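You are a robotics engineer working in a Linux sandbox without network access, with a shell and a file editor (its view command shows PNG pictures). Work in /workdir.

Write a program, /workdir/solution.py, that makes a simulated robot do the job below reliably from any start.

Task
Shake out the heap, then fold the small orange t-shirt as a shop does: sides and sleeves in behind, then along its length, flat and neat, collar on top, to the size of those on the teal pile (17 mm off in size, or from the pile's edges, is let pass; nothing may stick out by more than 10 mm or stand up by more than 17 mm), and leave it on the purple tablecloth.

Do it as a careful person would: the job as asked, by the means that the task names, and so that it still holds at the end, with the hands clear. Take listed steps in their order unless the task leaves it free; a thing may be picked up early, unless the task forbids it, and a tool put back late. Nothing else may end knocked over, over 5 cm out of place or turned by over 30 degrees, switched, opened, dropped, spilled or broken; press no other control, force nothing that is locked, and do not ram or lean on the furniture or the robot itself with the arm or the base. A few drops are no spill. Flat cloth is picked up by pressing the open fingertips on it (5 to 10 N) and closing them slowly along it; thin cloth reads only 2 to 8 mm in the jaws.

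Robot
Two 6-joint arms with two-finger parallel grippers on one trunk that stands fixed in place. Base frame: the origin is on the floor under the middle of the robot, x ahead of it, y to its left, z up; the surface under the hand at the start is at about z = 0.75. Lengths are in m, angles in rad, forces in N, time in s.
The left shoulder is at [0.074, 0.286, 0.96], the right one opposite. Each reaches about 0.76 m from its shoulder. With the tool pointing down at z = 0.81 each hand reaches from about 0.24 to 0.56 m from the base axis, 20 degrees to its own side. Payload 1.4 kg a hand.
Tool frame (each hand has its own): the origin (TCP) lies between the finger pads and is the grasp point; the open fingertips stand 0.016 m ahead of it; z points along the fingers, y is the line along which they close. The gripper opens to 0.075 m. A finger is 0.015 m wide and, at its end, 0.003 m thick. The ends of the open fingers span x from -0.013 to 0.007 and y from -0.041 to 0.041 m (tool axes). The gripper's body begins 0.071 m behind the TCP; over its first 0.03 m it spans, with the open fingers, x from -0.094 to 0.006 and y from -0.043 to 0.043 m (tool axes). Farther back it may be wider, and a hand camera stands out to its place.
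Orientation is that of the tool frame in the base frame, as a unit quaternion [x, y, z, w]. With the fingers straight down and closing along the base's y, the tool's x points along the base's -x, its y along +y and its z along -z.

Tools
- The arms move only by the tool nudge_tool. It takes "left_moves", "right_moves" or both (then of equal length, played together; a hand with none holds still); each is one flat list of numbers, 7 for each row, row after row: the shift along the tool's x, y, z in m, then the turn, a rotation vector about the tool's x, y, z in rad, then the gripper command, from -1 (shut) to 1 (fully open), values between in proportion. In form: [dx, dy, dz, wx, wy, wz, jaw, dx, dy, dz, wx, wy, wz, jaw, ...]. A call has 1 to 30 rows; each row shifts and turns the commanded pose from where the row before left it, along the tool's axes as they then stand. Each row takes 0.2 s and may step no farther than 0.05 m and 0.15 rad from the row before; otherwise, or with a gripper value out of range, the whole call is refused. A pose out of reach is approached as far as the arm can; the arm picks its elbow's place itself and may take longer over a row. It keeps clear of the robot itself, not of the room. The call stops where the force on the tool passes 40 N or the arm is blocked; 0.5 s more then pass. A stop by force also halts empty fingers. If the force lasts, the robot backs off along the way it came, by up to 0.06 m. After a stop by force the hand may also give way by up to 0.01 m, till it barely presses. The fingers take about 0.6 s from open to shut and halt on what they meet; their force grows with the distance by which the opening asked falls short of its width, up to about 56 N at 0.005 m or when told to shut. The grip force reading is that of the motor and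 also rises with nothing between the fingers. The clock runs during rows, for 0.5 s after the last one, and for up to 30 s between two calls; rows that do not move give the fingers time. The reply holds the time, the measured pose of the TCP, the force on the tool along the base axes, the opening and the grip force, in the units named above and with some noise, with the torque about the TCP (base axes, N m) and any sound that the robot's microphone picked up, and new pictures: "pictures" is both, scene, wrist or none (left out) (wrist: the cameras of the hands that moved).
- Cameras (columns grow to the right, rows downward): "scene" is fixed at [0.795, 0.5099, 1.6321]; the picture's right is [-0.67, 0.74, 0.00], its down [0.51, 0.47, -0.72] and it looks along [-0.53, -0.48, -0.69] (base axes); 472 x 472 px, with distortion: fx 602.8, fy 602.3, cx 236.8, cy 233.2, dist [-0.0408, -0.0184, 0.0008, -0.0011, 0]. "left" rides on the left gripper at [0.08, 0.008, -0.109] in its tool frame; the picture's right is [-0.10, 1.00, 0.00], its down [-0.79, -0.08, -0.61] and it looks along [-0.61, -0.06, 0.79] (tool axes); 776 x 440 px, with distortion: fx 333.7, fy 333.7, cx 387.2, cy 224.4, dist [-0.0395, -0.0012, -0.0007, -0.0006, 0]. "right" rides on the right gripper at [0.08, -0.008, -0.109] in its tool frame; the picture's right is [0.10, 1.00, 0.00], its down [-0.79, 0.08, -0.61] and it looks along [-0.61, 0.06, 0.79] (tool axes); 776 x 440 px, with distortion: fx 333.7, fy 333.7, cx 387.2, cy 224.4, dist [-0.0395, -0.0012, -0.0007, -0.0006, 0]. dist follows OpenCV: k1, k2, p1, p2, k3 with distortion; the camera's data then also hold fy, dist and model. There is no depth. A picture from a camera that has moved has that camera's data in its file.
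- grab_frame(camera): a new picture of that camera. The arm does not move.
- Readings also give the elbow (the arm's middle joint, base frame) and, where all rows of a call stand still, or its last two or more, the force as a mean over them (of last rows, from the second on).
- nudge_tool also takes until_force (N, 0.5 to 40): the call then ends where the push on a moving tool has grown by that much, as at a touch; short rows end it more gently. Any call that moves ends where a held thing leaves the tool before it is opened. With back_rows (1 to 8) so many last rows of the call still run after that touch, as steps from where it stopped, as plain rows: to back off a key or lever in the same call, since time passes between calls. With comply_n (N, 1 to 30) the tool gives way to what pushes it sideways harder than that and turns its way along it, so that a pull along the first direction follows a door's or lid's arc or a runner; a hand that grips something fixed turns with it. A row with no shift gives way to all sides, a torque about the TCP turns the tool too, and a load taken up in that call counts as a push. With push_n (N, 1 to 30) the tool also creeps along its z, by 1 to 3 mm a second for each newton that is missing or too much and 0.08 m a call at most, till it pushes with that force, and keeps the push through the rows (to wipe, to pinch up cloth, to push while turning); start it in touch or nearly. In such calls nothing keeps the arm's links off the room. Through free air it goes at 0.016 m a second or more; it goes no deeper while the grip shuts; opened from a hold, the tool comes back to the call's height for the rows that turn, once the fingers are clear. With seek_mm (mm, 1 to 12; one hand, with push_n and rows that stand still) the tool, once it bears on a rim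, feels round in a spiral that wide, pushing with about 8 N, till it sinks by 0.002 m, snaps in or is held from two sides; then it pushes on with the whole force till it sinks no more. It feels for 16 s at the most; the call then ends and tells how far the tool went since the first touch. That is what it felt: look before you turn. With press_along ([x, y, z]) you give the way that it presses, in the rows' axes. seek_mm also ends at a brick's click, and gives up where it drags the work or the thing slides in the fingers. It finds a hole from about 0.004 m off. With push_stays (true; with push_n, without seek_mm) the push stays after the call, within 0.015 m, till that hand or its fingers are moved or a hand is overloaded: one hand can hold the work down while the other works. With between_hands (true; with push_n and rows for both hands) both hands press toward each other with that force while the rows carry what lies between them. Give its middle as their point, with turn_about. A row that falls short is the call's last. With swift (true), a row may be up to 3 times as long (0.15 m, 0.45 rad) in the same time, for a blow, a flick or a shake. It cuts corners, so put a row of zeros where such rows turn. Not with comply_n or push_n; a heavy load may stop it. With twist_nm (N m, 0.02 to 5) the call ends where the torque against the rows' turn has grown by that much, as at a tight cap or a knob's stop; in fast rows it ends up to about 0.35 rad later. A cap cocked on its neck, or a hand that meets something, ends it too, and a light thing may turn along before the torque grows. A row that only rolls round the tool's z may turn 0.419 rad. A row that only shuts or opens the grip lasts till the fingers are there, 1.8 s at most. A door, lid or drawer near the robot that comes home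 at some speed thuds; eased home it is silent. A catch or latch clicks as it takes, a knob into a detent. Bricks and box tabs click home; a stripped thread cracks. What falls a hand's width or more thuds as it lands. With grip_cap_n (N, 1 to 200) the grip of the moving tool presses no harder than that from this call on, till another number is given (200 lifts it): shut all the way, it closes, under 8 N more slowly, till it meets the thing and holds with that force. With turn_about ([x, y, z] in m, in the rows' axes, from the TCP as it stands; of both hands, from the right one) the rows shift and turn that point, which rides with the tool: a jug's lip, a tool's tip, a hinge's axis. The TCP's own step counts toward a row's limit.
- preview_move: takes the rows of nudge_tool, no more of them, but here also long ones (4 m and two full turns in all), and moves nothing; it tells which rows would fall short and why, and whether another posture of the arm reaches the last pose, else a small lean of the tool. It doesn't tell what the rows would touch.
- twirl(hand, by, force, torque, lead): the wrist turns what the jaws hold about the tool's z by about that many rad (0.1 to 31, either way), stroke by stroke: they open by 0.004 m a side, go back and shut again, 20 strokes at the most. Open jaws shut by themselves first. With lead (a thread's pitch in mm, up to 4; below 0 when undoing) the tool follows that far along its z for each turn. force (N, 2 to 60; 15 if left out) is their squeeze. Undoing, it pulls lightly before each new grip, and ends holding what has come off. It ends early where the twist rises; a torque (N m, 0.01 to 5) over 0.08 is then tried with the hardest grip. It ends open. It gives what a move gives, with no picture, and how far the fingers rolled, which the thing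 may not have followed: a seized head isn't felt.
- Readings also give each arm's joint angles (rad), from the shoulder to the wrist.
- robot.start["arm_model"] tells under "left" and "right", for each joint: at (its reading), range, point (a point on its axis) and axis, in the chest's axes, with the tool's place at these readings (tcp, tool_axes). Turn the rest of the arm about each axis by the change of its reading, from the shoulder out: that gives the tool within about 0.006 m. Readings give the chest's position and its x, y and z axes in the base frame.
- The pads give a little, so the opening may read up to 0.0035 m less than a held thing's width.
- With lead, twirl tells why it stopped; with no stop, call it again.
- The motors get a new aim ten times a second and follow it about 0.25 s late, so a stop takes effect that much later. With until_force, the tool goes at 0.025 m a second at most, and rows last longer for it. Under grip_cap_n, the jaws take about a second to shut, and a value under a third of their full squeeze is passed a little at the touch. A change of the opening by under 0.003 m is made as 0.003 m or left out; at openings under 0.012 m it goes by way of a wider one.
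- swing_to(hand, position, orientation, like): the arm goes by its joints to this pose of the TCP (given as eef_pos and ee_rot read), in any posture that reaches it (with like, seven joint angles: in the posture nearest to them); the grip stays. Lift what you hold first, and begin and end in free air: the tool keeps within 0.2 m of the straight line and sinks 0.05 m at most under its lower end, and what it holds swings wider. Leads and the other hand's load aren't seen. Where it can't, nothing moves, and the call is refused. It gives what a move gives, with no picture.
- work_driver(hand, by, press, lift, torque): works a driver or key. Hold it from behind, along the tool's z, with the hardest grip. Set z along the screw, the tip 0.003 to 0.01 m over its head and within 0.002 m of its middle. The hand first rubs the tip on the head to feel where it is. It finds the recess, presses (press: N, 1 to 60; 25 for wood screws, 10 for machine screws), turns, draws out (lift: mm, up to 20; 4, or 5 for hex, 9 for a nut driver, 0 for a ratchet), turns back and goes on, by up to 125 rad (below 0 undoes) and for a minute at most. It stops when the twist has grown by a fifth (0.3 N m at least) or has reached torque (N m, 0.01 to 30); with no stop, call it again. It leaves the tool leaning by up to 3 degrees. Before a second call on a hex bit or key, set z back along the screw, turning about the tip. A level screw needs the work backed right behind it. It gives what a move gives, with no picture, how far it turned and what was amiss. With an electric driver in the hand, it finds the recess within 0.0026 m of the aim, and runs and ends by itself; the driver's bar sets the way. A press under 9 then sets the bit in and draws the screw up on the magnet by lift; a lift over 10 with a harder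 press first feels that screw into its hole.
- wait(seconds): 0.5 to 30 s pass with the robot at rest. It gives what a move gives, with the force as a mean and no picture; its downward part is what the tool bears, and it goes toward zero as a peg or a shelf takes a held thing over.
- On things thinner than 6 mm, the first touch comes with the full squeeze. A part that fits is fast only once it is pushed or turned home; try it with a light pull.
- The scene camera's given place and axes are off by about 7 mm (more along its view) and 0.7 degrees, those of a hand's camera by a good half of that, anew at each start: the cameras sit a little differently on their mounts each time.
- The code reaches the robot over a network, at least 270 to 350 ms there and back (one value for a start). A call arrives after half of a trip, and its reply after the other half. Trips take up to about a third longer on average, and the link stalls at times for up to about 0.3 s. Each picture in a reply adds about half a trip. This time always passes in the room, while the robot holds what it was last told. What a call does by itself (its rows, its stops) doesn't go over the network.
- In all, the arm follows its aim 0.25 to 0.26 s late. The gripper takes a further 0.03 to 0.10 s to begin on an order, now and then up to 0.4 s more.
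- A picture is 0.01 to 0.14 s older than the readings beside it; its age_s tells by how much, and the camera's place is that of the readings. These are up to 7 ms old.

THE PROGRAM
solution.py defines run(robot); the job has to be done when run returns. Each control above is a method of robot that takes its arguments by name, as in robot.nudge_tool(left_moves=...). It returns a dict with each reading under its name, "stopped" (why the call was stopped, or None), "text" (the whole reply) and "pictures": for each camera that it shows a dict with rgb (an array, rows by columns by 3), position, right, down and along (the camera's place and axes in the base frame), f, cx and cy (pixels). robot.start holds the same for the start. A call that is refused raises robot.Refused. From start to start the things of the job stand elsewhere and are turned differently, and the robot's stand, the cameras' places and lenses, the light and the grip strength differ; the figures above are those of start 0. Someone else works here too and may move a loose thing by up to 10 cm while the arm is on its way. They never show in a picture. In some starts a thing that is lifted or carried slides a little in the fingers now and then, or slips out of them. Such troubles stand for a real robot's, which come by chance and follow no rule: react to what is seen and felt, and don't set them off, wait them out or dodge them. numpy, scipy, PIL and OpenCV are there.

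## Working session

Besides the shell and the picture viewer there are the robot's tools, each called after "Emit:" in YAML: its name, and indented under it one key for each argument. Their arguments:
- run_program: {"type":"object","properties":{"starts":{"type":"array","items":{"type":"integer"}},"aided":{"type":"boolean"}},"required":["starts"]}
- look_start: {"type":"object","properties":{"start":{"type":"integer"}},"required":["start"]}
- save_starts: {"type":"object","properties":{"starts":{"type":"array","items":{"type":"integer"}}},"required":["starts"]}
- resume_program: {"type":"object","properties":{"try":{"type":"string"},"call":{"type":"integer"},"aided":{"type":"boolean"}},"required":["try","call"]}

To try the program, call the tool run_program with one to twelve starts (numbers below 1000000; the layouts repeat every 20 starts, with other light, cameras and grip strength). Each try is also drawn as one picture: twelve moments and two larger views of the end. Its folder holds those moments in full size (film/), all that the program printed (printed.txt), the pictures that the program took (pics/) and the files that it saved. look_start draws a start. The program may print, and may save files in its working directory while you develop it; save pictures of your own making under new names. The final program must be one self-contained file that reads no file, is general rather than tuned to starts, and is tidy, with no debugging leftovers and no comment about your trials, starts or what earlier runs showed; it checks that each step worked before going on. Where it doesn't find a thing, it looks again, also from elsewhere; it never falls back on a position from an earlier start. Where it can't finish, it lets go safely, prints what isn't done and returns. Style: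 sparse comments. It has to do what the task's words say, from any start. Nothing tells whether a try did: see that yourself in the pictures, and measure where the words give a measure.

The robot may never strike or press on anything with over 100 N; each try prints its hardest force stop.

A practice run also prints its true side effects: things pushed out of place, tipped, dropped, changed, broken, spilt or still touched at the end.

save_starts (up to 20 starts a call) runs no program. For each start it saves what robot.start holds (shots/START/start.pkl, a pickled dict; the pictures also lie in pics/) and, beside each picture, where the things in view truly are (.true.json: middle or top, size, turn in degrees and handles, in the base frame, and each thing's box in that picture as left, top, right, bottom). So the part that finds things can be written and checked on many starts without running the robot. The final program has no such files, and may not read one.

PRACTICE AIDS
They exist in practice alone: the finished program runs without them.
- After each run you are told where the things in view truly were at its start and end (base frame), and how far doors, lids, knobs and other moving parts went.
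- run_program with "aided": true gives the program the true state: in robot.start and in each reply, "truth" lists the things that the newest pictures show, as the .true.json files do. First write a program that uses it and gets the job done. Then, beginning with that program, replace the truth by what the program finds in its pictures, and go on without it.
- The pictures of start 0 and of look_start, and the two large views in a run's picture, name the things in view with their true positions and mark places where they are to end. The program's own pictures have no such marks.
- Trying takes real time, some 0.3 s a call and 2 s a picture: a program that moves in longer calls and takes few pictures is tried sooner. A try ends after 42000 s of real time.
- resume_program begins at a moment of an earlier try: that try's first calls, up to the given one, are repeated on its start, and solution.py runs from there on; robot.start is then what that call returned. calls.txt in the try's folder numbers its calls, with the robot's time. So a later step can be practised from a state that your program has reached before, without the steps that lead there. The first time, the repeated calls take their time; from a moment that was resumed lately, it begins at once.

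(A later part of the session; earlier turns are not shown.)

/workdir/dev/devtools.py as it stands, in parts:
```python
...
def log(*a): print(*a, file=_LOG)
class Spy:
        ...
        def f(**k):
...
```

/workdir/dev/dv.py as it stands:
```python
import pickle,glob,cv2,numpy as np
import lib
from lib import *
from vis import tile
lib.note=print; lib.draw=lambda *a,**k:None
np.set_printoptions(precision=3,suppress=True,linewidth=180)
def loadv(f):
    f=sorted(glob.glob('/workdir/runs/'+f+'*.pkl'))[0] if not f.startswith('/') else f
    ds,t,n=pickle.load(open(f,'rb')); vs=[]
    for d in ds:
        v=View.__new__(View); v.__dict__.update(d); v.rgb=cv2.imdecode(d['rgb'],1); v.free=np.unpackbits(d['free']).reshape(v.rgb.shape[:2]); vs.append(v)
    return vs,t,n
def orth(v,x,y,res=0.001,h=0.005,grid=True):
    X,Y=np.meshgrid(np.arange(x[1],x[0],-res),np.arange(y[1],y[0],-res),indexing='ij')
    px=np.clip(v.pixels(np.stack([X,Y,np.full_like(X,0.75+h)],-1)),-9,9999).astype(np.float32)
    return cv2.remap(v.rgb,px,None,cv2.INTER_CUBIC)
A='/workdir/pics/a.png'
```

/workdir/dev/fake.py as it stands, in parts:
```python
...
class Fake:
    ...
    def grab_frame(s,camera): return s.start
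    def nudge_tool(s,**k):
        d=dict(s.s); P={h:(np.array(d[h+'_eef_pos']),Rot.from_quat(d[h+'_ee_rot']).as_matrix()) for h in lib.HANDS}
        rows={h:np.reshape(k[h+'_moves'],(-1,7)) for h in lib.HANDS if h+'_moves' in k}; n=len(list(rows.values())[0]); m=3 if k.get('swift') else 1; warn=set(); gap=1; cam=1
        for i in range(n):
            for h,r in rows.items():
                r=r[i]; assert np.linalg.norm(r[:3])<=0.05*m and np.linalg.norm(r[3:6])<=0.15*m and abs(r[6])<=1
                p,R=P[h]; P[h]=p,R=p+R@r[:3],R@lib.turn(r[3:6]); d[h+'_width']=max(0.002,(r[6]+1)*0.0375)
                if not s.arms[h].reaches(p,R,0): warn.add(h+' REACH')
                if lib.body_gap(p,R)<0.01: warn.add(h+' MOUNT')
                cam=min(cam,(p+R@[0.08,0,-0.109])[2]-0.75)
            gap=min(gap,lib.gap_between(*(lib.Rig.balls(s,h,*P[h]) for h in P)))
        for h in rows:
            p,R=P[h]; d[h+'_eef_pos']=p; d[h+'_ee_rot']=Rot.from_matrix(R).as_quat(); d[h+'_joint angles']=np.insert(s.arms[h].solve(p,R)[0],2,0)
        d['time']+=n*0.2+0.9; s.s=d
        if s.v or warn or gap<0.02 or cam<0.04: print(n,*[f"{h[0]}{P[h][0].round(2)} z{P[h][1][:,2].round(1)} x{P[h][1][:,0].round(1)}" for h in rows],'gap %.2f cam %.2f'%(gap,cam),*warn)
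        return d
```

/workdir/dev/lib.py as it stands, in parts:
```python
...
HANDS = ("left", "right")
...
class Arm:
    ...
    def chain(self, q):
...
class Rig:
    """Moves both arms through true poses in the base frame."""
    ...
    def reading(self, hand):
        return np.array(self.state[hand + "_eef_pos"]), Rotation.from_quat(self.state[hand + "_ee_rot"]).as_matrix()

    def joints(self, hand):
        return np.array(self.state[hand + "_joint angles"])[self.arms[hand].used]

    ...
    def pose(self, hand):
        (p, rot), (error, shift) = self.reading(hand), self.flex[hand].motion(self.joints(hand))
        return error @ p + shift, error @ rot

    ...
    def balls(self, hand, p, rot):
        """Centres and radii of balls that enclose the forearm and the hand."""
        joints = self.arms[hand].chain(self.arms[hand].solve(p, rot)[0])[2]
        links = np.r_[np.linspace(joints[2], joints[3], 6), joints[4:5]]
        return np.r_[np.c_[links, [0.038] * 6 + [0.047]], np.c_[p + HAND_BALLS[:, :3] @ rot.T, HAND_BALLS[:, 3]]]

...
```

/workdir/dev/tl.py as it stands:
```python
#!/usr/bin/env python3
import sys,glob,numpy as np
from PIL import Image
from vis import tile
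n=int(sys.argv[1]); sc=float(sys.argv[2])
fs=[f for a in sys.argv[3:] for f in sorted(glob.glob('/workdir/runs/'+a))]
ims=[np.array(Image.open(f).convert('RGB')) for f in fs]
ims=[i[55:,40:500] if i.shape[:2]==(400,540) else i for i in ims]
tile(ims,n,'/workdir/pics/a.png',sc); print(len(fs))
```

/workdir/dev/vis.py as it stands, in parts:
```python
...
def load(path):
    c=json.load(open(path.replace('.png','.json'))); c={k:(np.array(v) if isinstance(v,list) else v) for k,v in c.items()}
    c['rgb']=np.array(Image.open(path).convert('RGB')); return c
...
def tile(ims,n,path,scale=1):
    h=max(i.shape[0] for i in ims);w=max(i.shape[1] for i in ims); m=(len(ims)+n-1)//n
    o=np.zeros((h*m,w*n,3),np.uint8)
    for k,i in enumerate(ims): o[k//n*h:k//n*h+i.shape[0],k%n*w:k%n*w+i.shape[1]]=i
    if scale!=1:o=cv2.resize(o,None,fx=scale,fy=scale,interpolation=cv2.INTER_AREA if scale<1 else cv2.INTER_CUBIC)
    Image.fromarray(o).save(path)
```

View /workdir/pics/a.png

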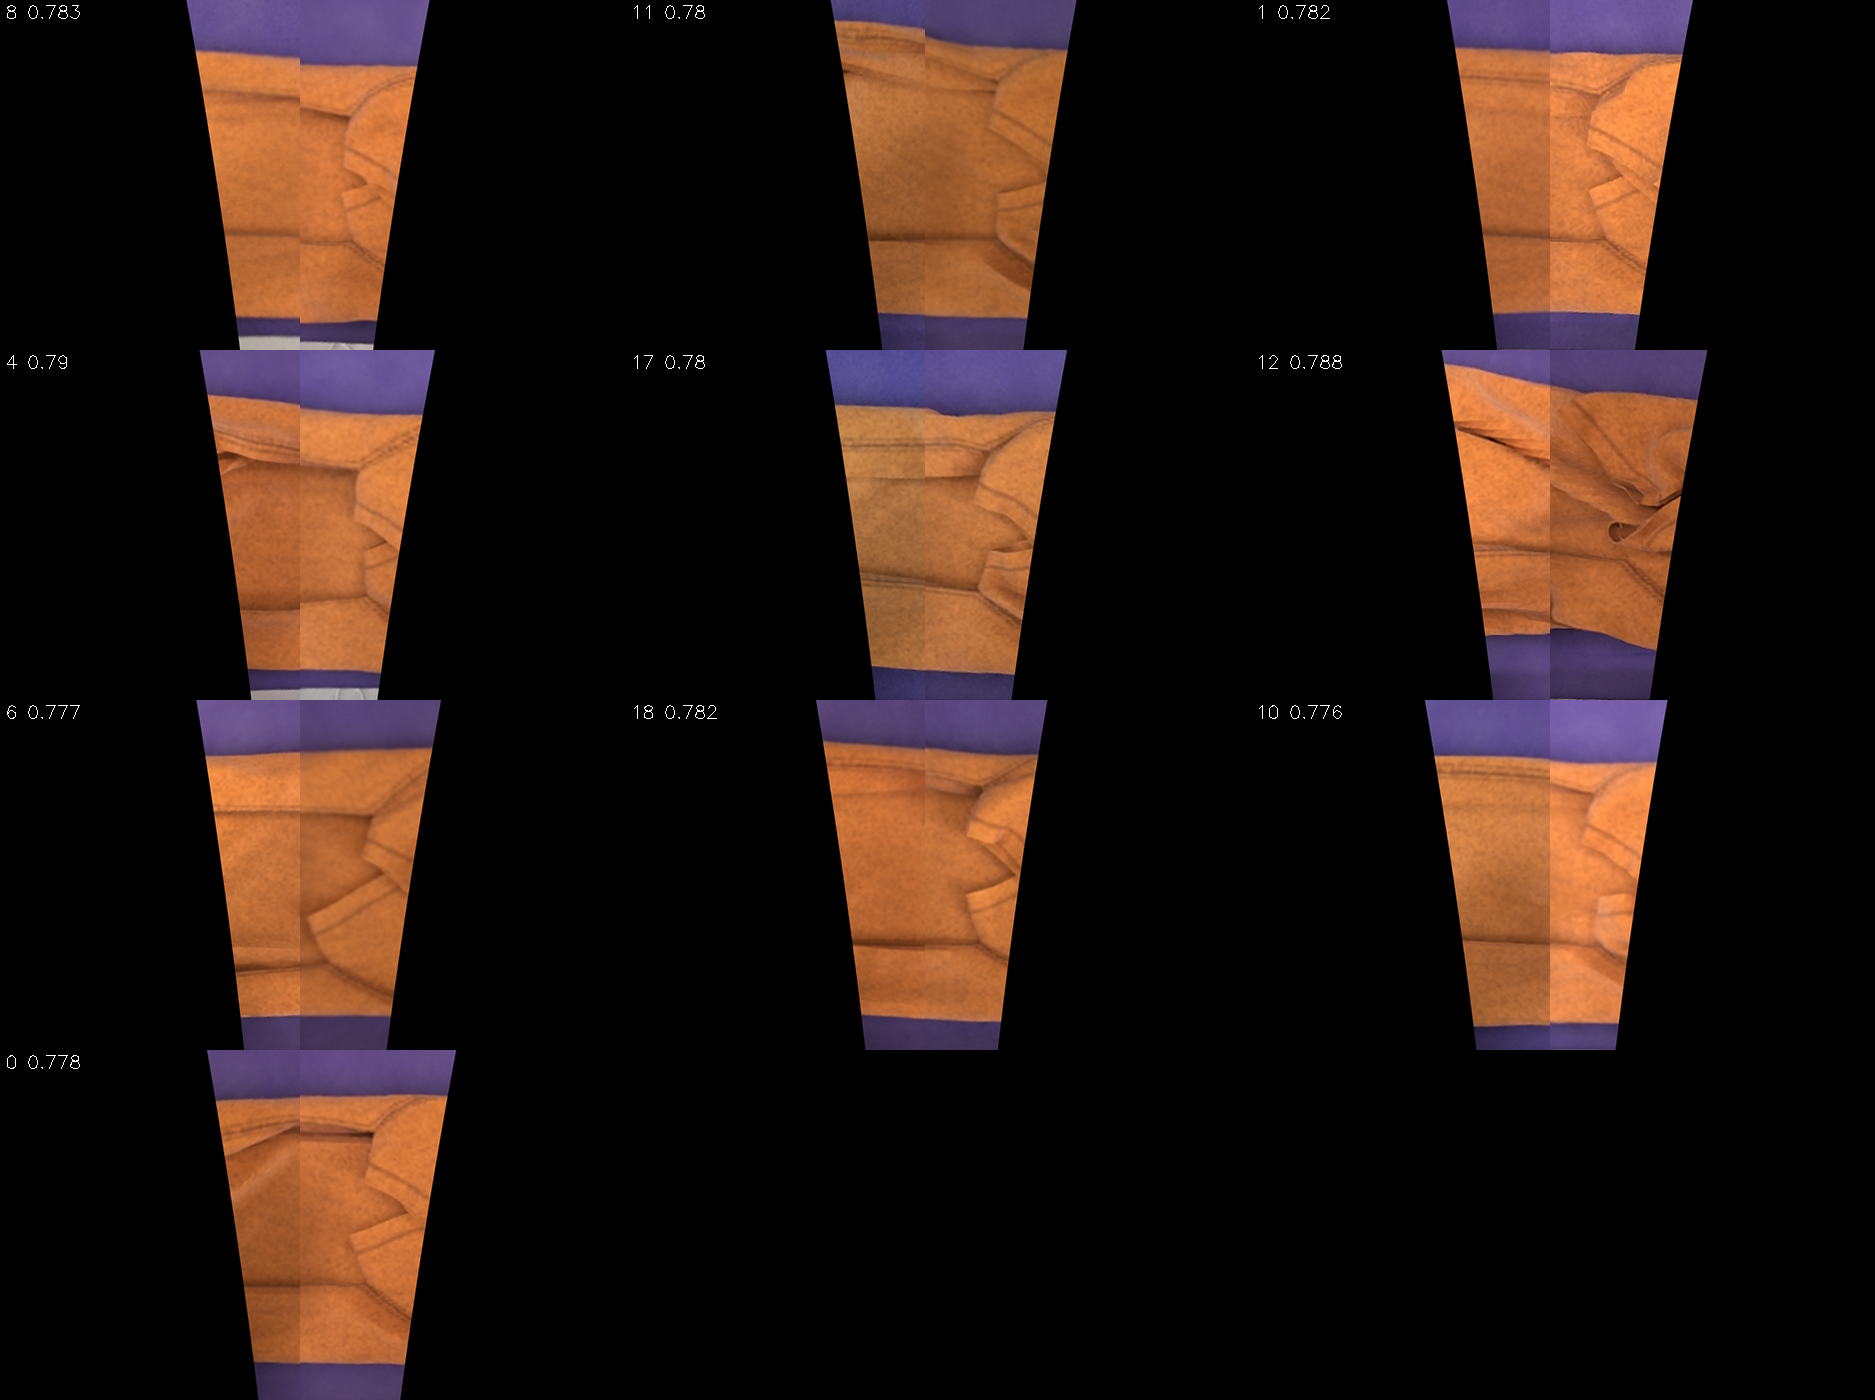

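```bash
cd /workdir/dev; python3 - <<'E'
from dv import *
ims=[]
for k in (8,11,1,4,17,6,18,10,0):
    vs,t,n=loadv(f'013_start{k}/d*_fold')
    im=orth(vs[0],(0.2,0.48),(-0.33,0.17),0.0008,0.008); cv2.putText(im,f"{k} {t['top_z']}",(5,18),0,0.6,(255,255,255)); ims.append(im)
tile(ims,3,A,1)
for v in vs: print(v.position,v.axes[:,2])
from fake import Fake
for k in (6,8,1,4,11,12,17):
    rec=pickle.load(open(f'/workdir/runs/013_start{k}/rec.pkl','rb')); f=Fake(k)
    gs=[]
    for n,name,kw,tag,r in rec:
        if name=='nudge_tool':
            P={h:(np.array(r[h+'_eef_pos']),Rotation.from_quat(r[h+'_ee_rot']).as_matrix()) for h in HANDS}
            a,b=[Rig.balls(f,h,*P[h]) for h in HANDS]; D=np.linalg.norm(a[:,None,:3]-b[None,:,:3],axis=2)-a[:,None,3]-b[None,:,3]
            gs.append((round(float(D.min()),3),n,[int(x) for x in np.unravel_index(D.argmin(),D.shape)]))
    print(k,min(gs))
    if k in (8,1):
        for x in rec[-9:]:
            if x[1]=='nudge_tool': print(x[0],x[4]['left_joint angles'])
print(f.arms['left'].limits)
E
```

```text
[0.355 0.259 1.41 ] [ 0.56  -0.22  -0.799]
[ 0.328 -0.397  1.236] [ 0.145  0.272 -0.951]
[0.295 0.196 1.071] [ 0.203 -0.914 -0.351]
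[ 0.296 -0.375  1.071] [ 0.188  0.909 -0.371]
6 (0.022, 102, [10, 20])
8 (0.036, 155, [6, 20])
148 [1.201, 1.19, 0.0, 0.84, 0.623, 1.384, -0.339]
149 [0.606, 0.143, 0.0, 2.559, 0.119, 1.138, -0.915]
150 [0.625, 0.152, 0.0, 2.597, 0.051, 1.138, -0.904]
151 [0.635, 0.155, 0.0, 2.63, -0.007, 1.147, -0.895]
154 [0.642, 0.155, 0.0, 2.637, 0.077, 1.126, -0.866]
155 [0.522, -0.14, 0.0, 2.501, 0.567, 1.089, -0.988]
156 [-0.204, 0.326, 0.0, 0.761, 1.492, 0.632, 1.927]
1 (0.041, 166, [6, 20])
159 [0.567, 0.12, 0.0, 2.588, 0.115, 1.11, -0.918]
160 [0.586, 0.127, 0.0, 2.63, 0.04, 1.11, -0.906]
161 [0.599, 0.117, 0.0, 2.667, -0.003, 1.121, -0.897]
162 [0.599, 0.117, 0.0, 2.665, -0.003, 1.122, -0.895]
165 [0.597, 0.117, 0.0, 2.672, 0.072, 1.098, -0.871]
166 [0.468, -0.182, 0.0, 2.519, 0.613, 1.063, -1.005]
167 [-0.215, 0.309, 0.0, 0.782, 1.466, 0.637, 1.965]
4 (0.053, 96, [6, 13])
11 (0.046, 134, [6, 3])
12 (0.044, 118, [6, 20])
17 (0.058, 138, [6, 2])
[[-2.583  3.019]
 [-1.536  2.059]
 [ 0.035  3.054]
 [-1.536  1.536]
 [ 0.035  3.107]
 [-2.059  2.059]]
```

View /workdir/pics/a.png

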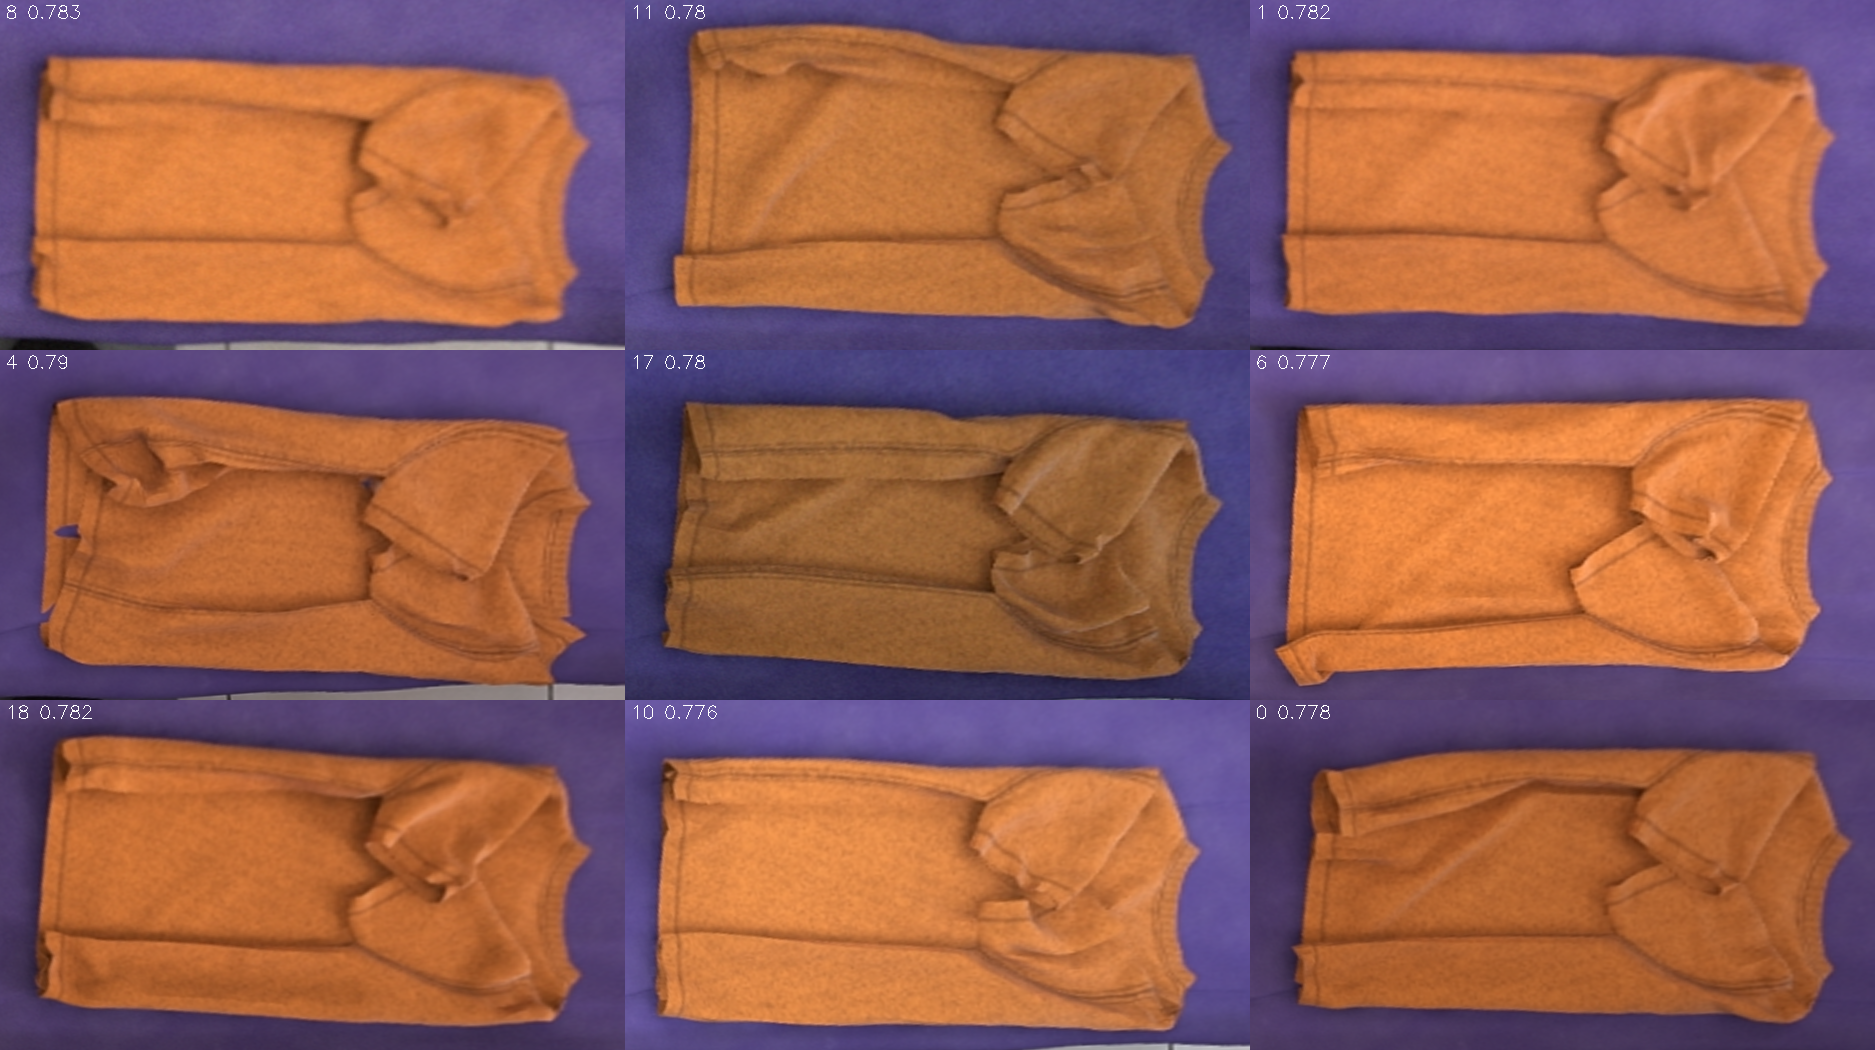

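```bash
cd /workdir/dev; python3 tl.py 5 0.82 '013_start2/d0[1-4]*.png' '013_start19/d*.png' '013_start12/d0[3-6]*.png' '013_start17/d0[3-5]*.png'; grep -h "hover\|SETB" ../runs/013_start2/log.txt | head -5; for k in 8 11 1 17 6 18 10 0; do grep -h "^line\|^edges" ../runs/013_start$k/log.txt | head -2 | cut -c1-64 | tr '\n' ' '; echo; done
```

```text
22
  hover right [0.393 0.173] [0.02 0.02] 0.19 yaw 52 out 52 lean 27
SETBACK the shirt is out of reach
  hover right [ 0.278 -0.421] [0.02  0.018] 0.89 yaw -102 out -102 lean 0
SETBACK the shirt is no longer where it was seen
  hover right [ 0.278 -0.42 ] [0.02  0.018] 0.87 yaw -105 out -105 lean 0
line [ 0.225  0.14   0.219 -0.251] [0.108 0.08 ] edges [ 0.224  0.137  0.226 -0.253  0.434  0.137  0.421 -0.253]  
line [ 0.238  0.12   0.222 -0.27 ] [0.096 0.087] edges [ 0.238  0.126  0.223 -0.264  0.46   0.108  0.432 -0.281]  
line [ 0.232  0.136  0.224 -0.254] [0.094 0.09 ] edges [ 0.233  0.14   0.226 -0.25   0.44   0.133  0.431 -0.257]  
line [ 0.24   0.142  0.217 -0.249] [0.111 0.075] edges [ 0.24   0.134  0.215 -0.255  0.437  0.12   0.423 -0.27 ]  
line [ 0.223  0.132  0.228 -0.258] [0.115 0.094] edges [ 0.225  0.131  0.228 -0.259  0.434  0.131  0.442 -0.259]  
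line [ 0.236  0.146  0.216 -0.244] [0.106 0.079] edges [ 0.239  0.142  0.216 -0.247  0.454  0.124  0.426 -0.265]  
line [ 0.221  0.142  0.218 -0.248] [0.091 0.075] edges [ 0.226  0.147  0.217 -0.244  0.436  0.136  0.423 -0.254]  
line [ 0.232  0.131  0.229 -0.26 ] [0.112 0.074] edges [ 0.236  0.125  0.227 -0.265  0.435  0.12   0.443 -0.27 ]  
```

View /workdir/pics/a.png

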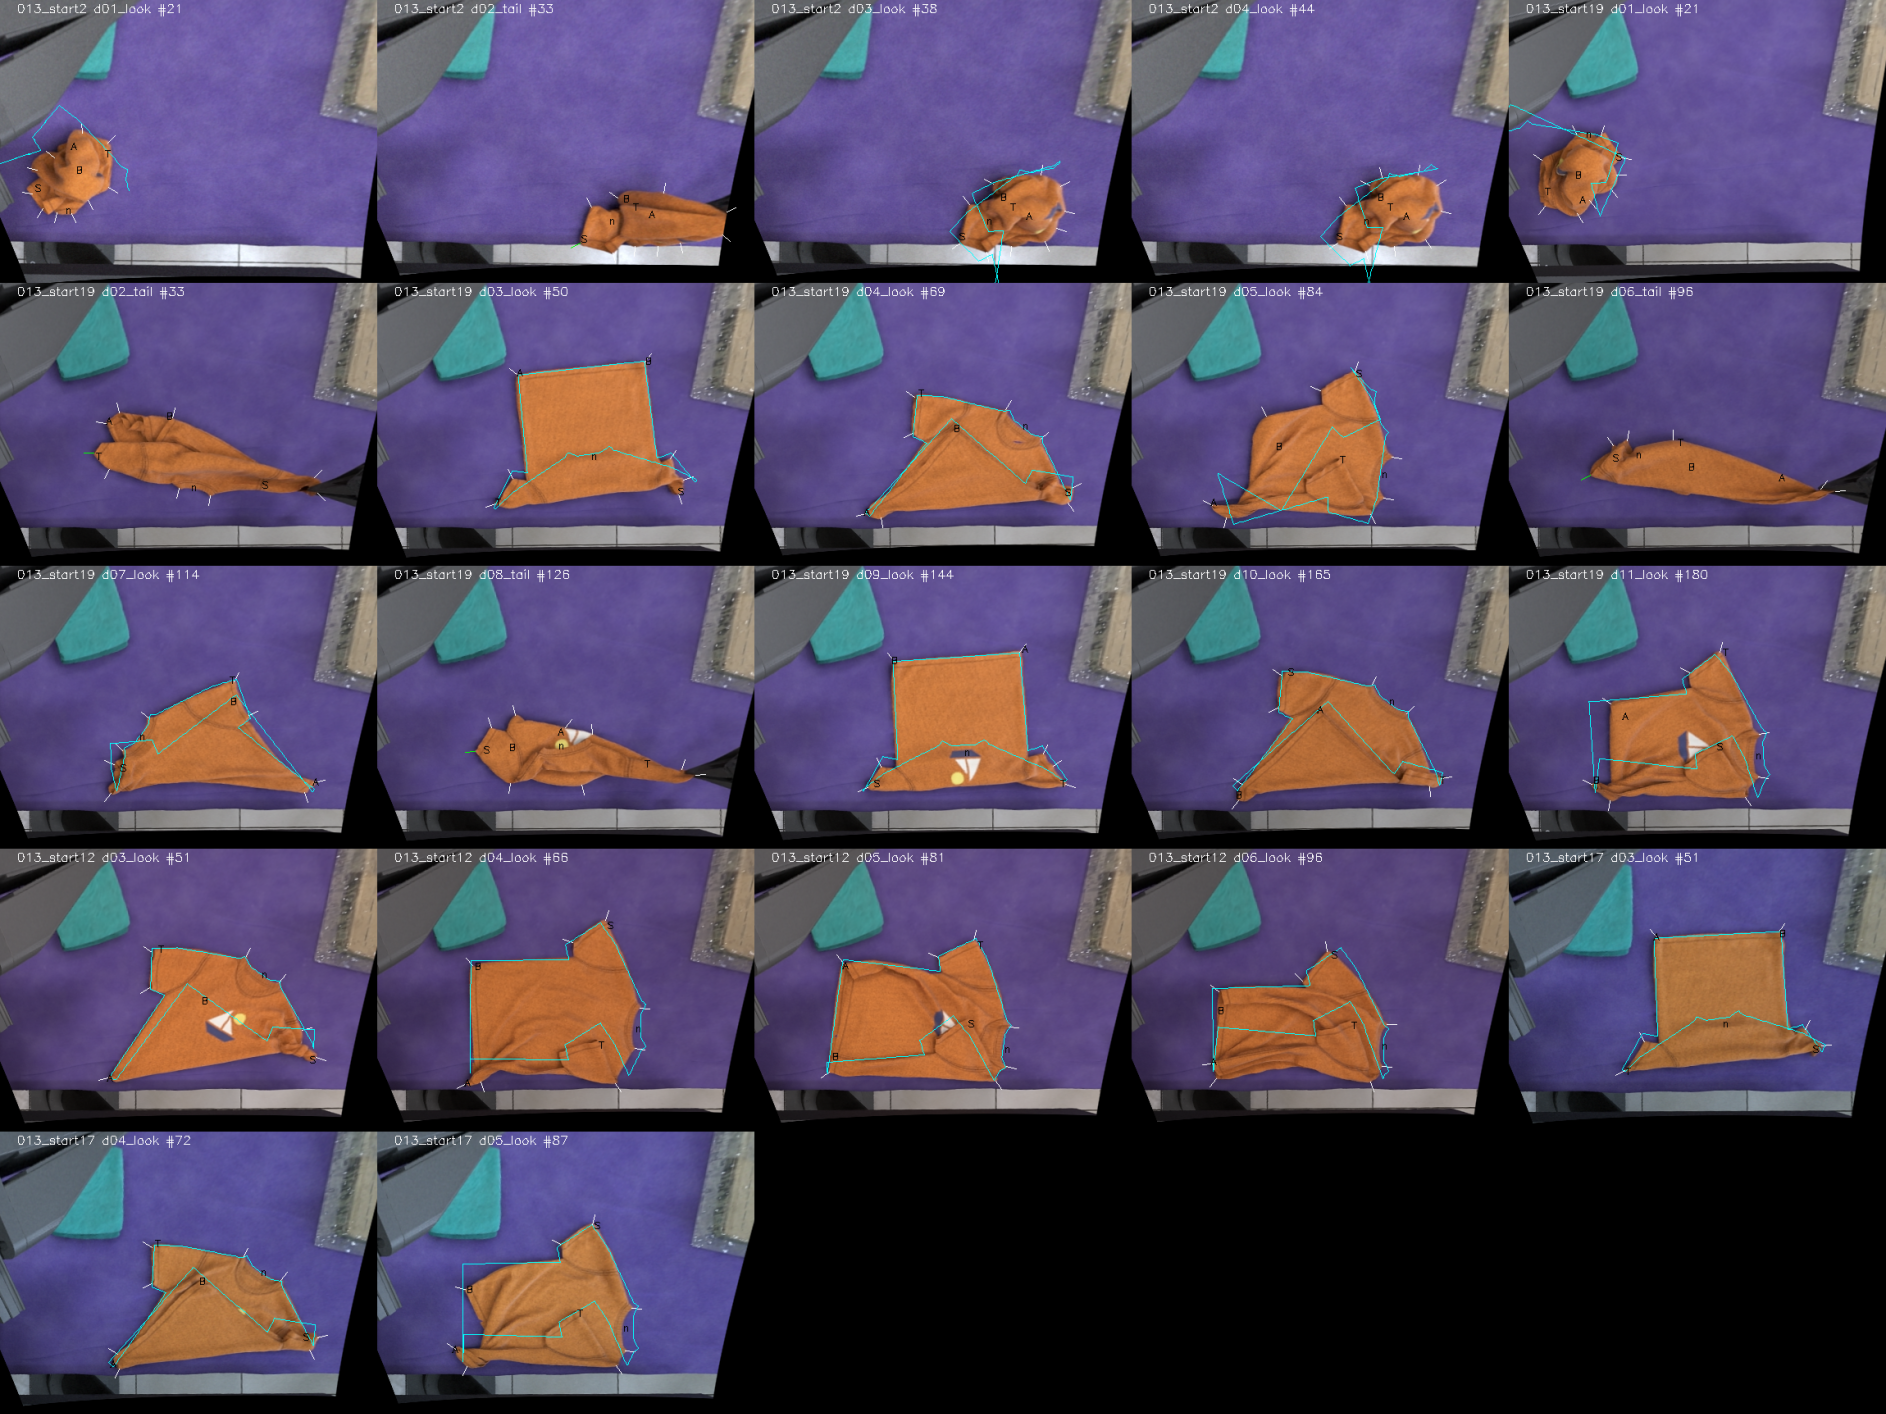

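```bash
cd /workdir/dev; cat > t_acc.py <<'E'
from dv import *
from fake import Fake
import re,sys
E={h:[] for h in HANDS}
for d in glob.glob('/workdir/runs/%s_start*'%sys.argv[1]):
    k=int(d.split('start')[1]); rec={r[0]:r for r in pickle.load(open(d+'/rec.pkl','rb'))}; rig=Rig(Fake(k%20))
    for h,v in pickle.load(open(d+'/cal.pkl','rb')).items(): rig.flex[h].values=v
    n=0
    for l in open(d+'/log.txt'):
        if l.startswith('#'): n=int(l[1:].split()[0])
        m=re.match(r'  hover (\w+) \[(.*?)\] \[(.*?)\] ([\d.]+)',l)
        if m and float(m[4])>0.7 and n>30:
            h=m[1]; p=np.fromstring(m[2],sep=' '); s=np.fromstring(m[3],sep=' ')
            js=[j for j in range(n,n+8) if j in rec and 'push_n' in rec[j][2]]
            if len(js)<2: continue
            i=max(j for j in range(n-4,n+1) if rec[j][1]=='nudge_tool'); out=[]
            for j,t in ((i,p),(js[0],p+s),(js[1],p+s)):
                rig.state=rec[j][4]; out+=list(rig.pose(h)[0][:2]-t)
            E[h].append(out+list(s))
    if k in (10,0,18,11,4,12,17) and sys.argv[1]=='013':
        r=[r for r in rec.values() if r[1]=='nudge_tool'][-1][4]; rig.state=r
        J={h:rig.arms[h].chain(rig.joints(h))[2] for h in HANDS}; B=rig.balls('left',*rig.reading('left'))
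        D=np.linalg.norm(B[:,None,:3]-np.linspace(J['right'][1],J['right'][2],6),axis=2)-B[:,None,3]
        print(k,'upper arm axis to left balls',D.min().round(3),np.unravel_index(D.argmin(),D.shape), rig.joints('right'))
for h in HANDS: e=np.array(E[h])*1000; print(h,len(e),'hover|touch|pinched|shift mean',e.mean(0).round(1),'sd',e.std(0).round(1))
E
python3 t_acc.py 013
```

```text
12 upper arm axis to left balls 0.068 (np.int64(6), np.int64(3)) [-0.042  0.819  1.325  1.333  1.415  0.412]
10 upper arm axis to left balls 0.048 (np.int64(6), np.int64(3)) [-0.052  0.773  1.314  1.389  1.422  0.504]
4 upper arm axis to left balls 0.095 (np.int64(6), np.int64(2)) [-0.047  0.569  1.95   0.71   1.571  1.19 ]
18 upper arm axis to left balls 0.054 (np.int64(6), np.int64(3)) [-0.047  0.799  1.285  1.333  1.401  0.412]
0 upper arm axis to left balls 0.05 (np.int64(6), np.int64(3)) [-0.075  0.663  1.45   1.157  1.447  0.672]
17 upper arm axis to left balls 0.086 (np.int64(6), np.int64(3)) [-0.119  0.456  1.862  0.871  1.445  1.389]
11 upper arm axis to left balls 0.106 (np.int64(6), np.int64(2)) [ 0.147  0.546  1.946  0.567  1.401 -1.358]
left 63 hover|touch|pinched|shift mean [ 0.1  0.1  0.9 -0.1  0.9 -0.8  1.  -2.2] sd [1.6 1.4 1.9 1.9 5.1 3.7 3.3 4. ]
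right 52 hover|touch|pinched|shift mean [ 0.9 -0.1  1.4 -0.4 -1.4  0.3  0.8  0.8] sd [2.  1.5 1.9 2.1 2.6 2.1 2.2 2.5]
```

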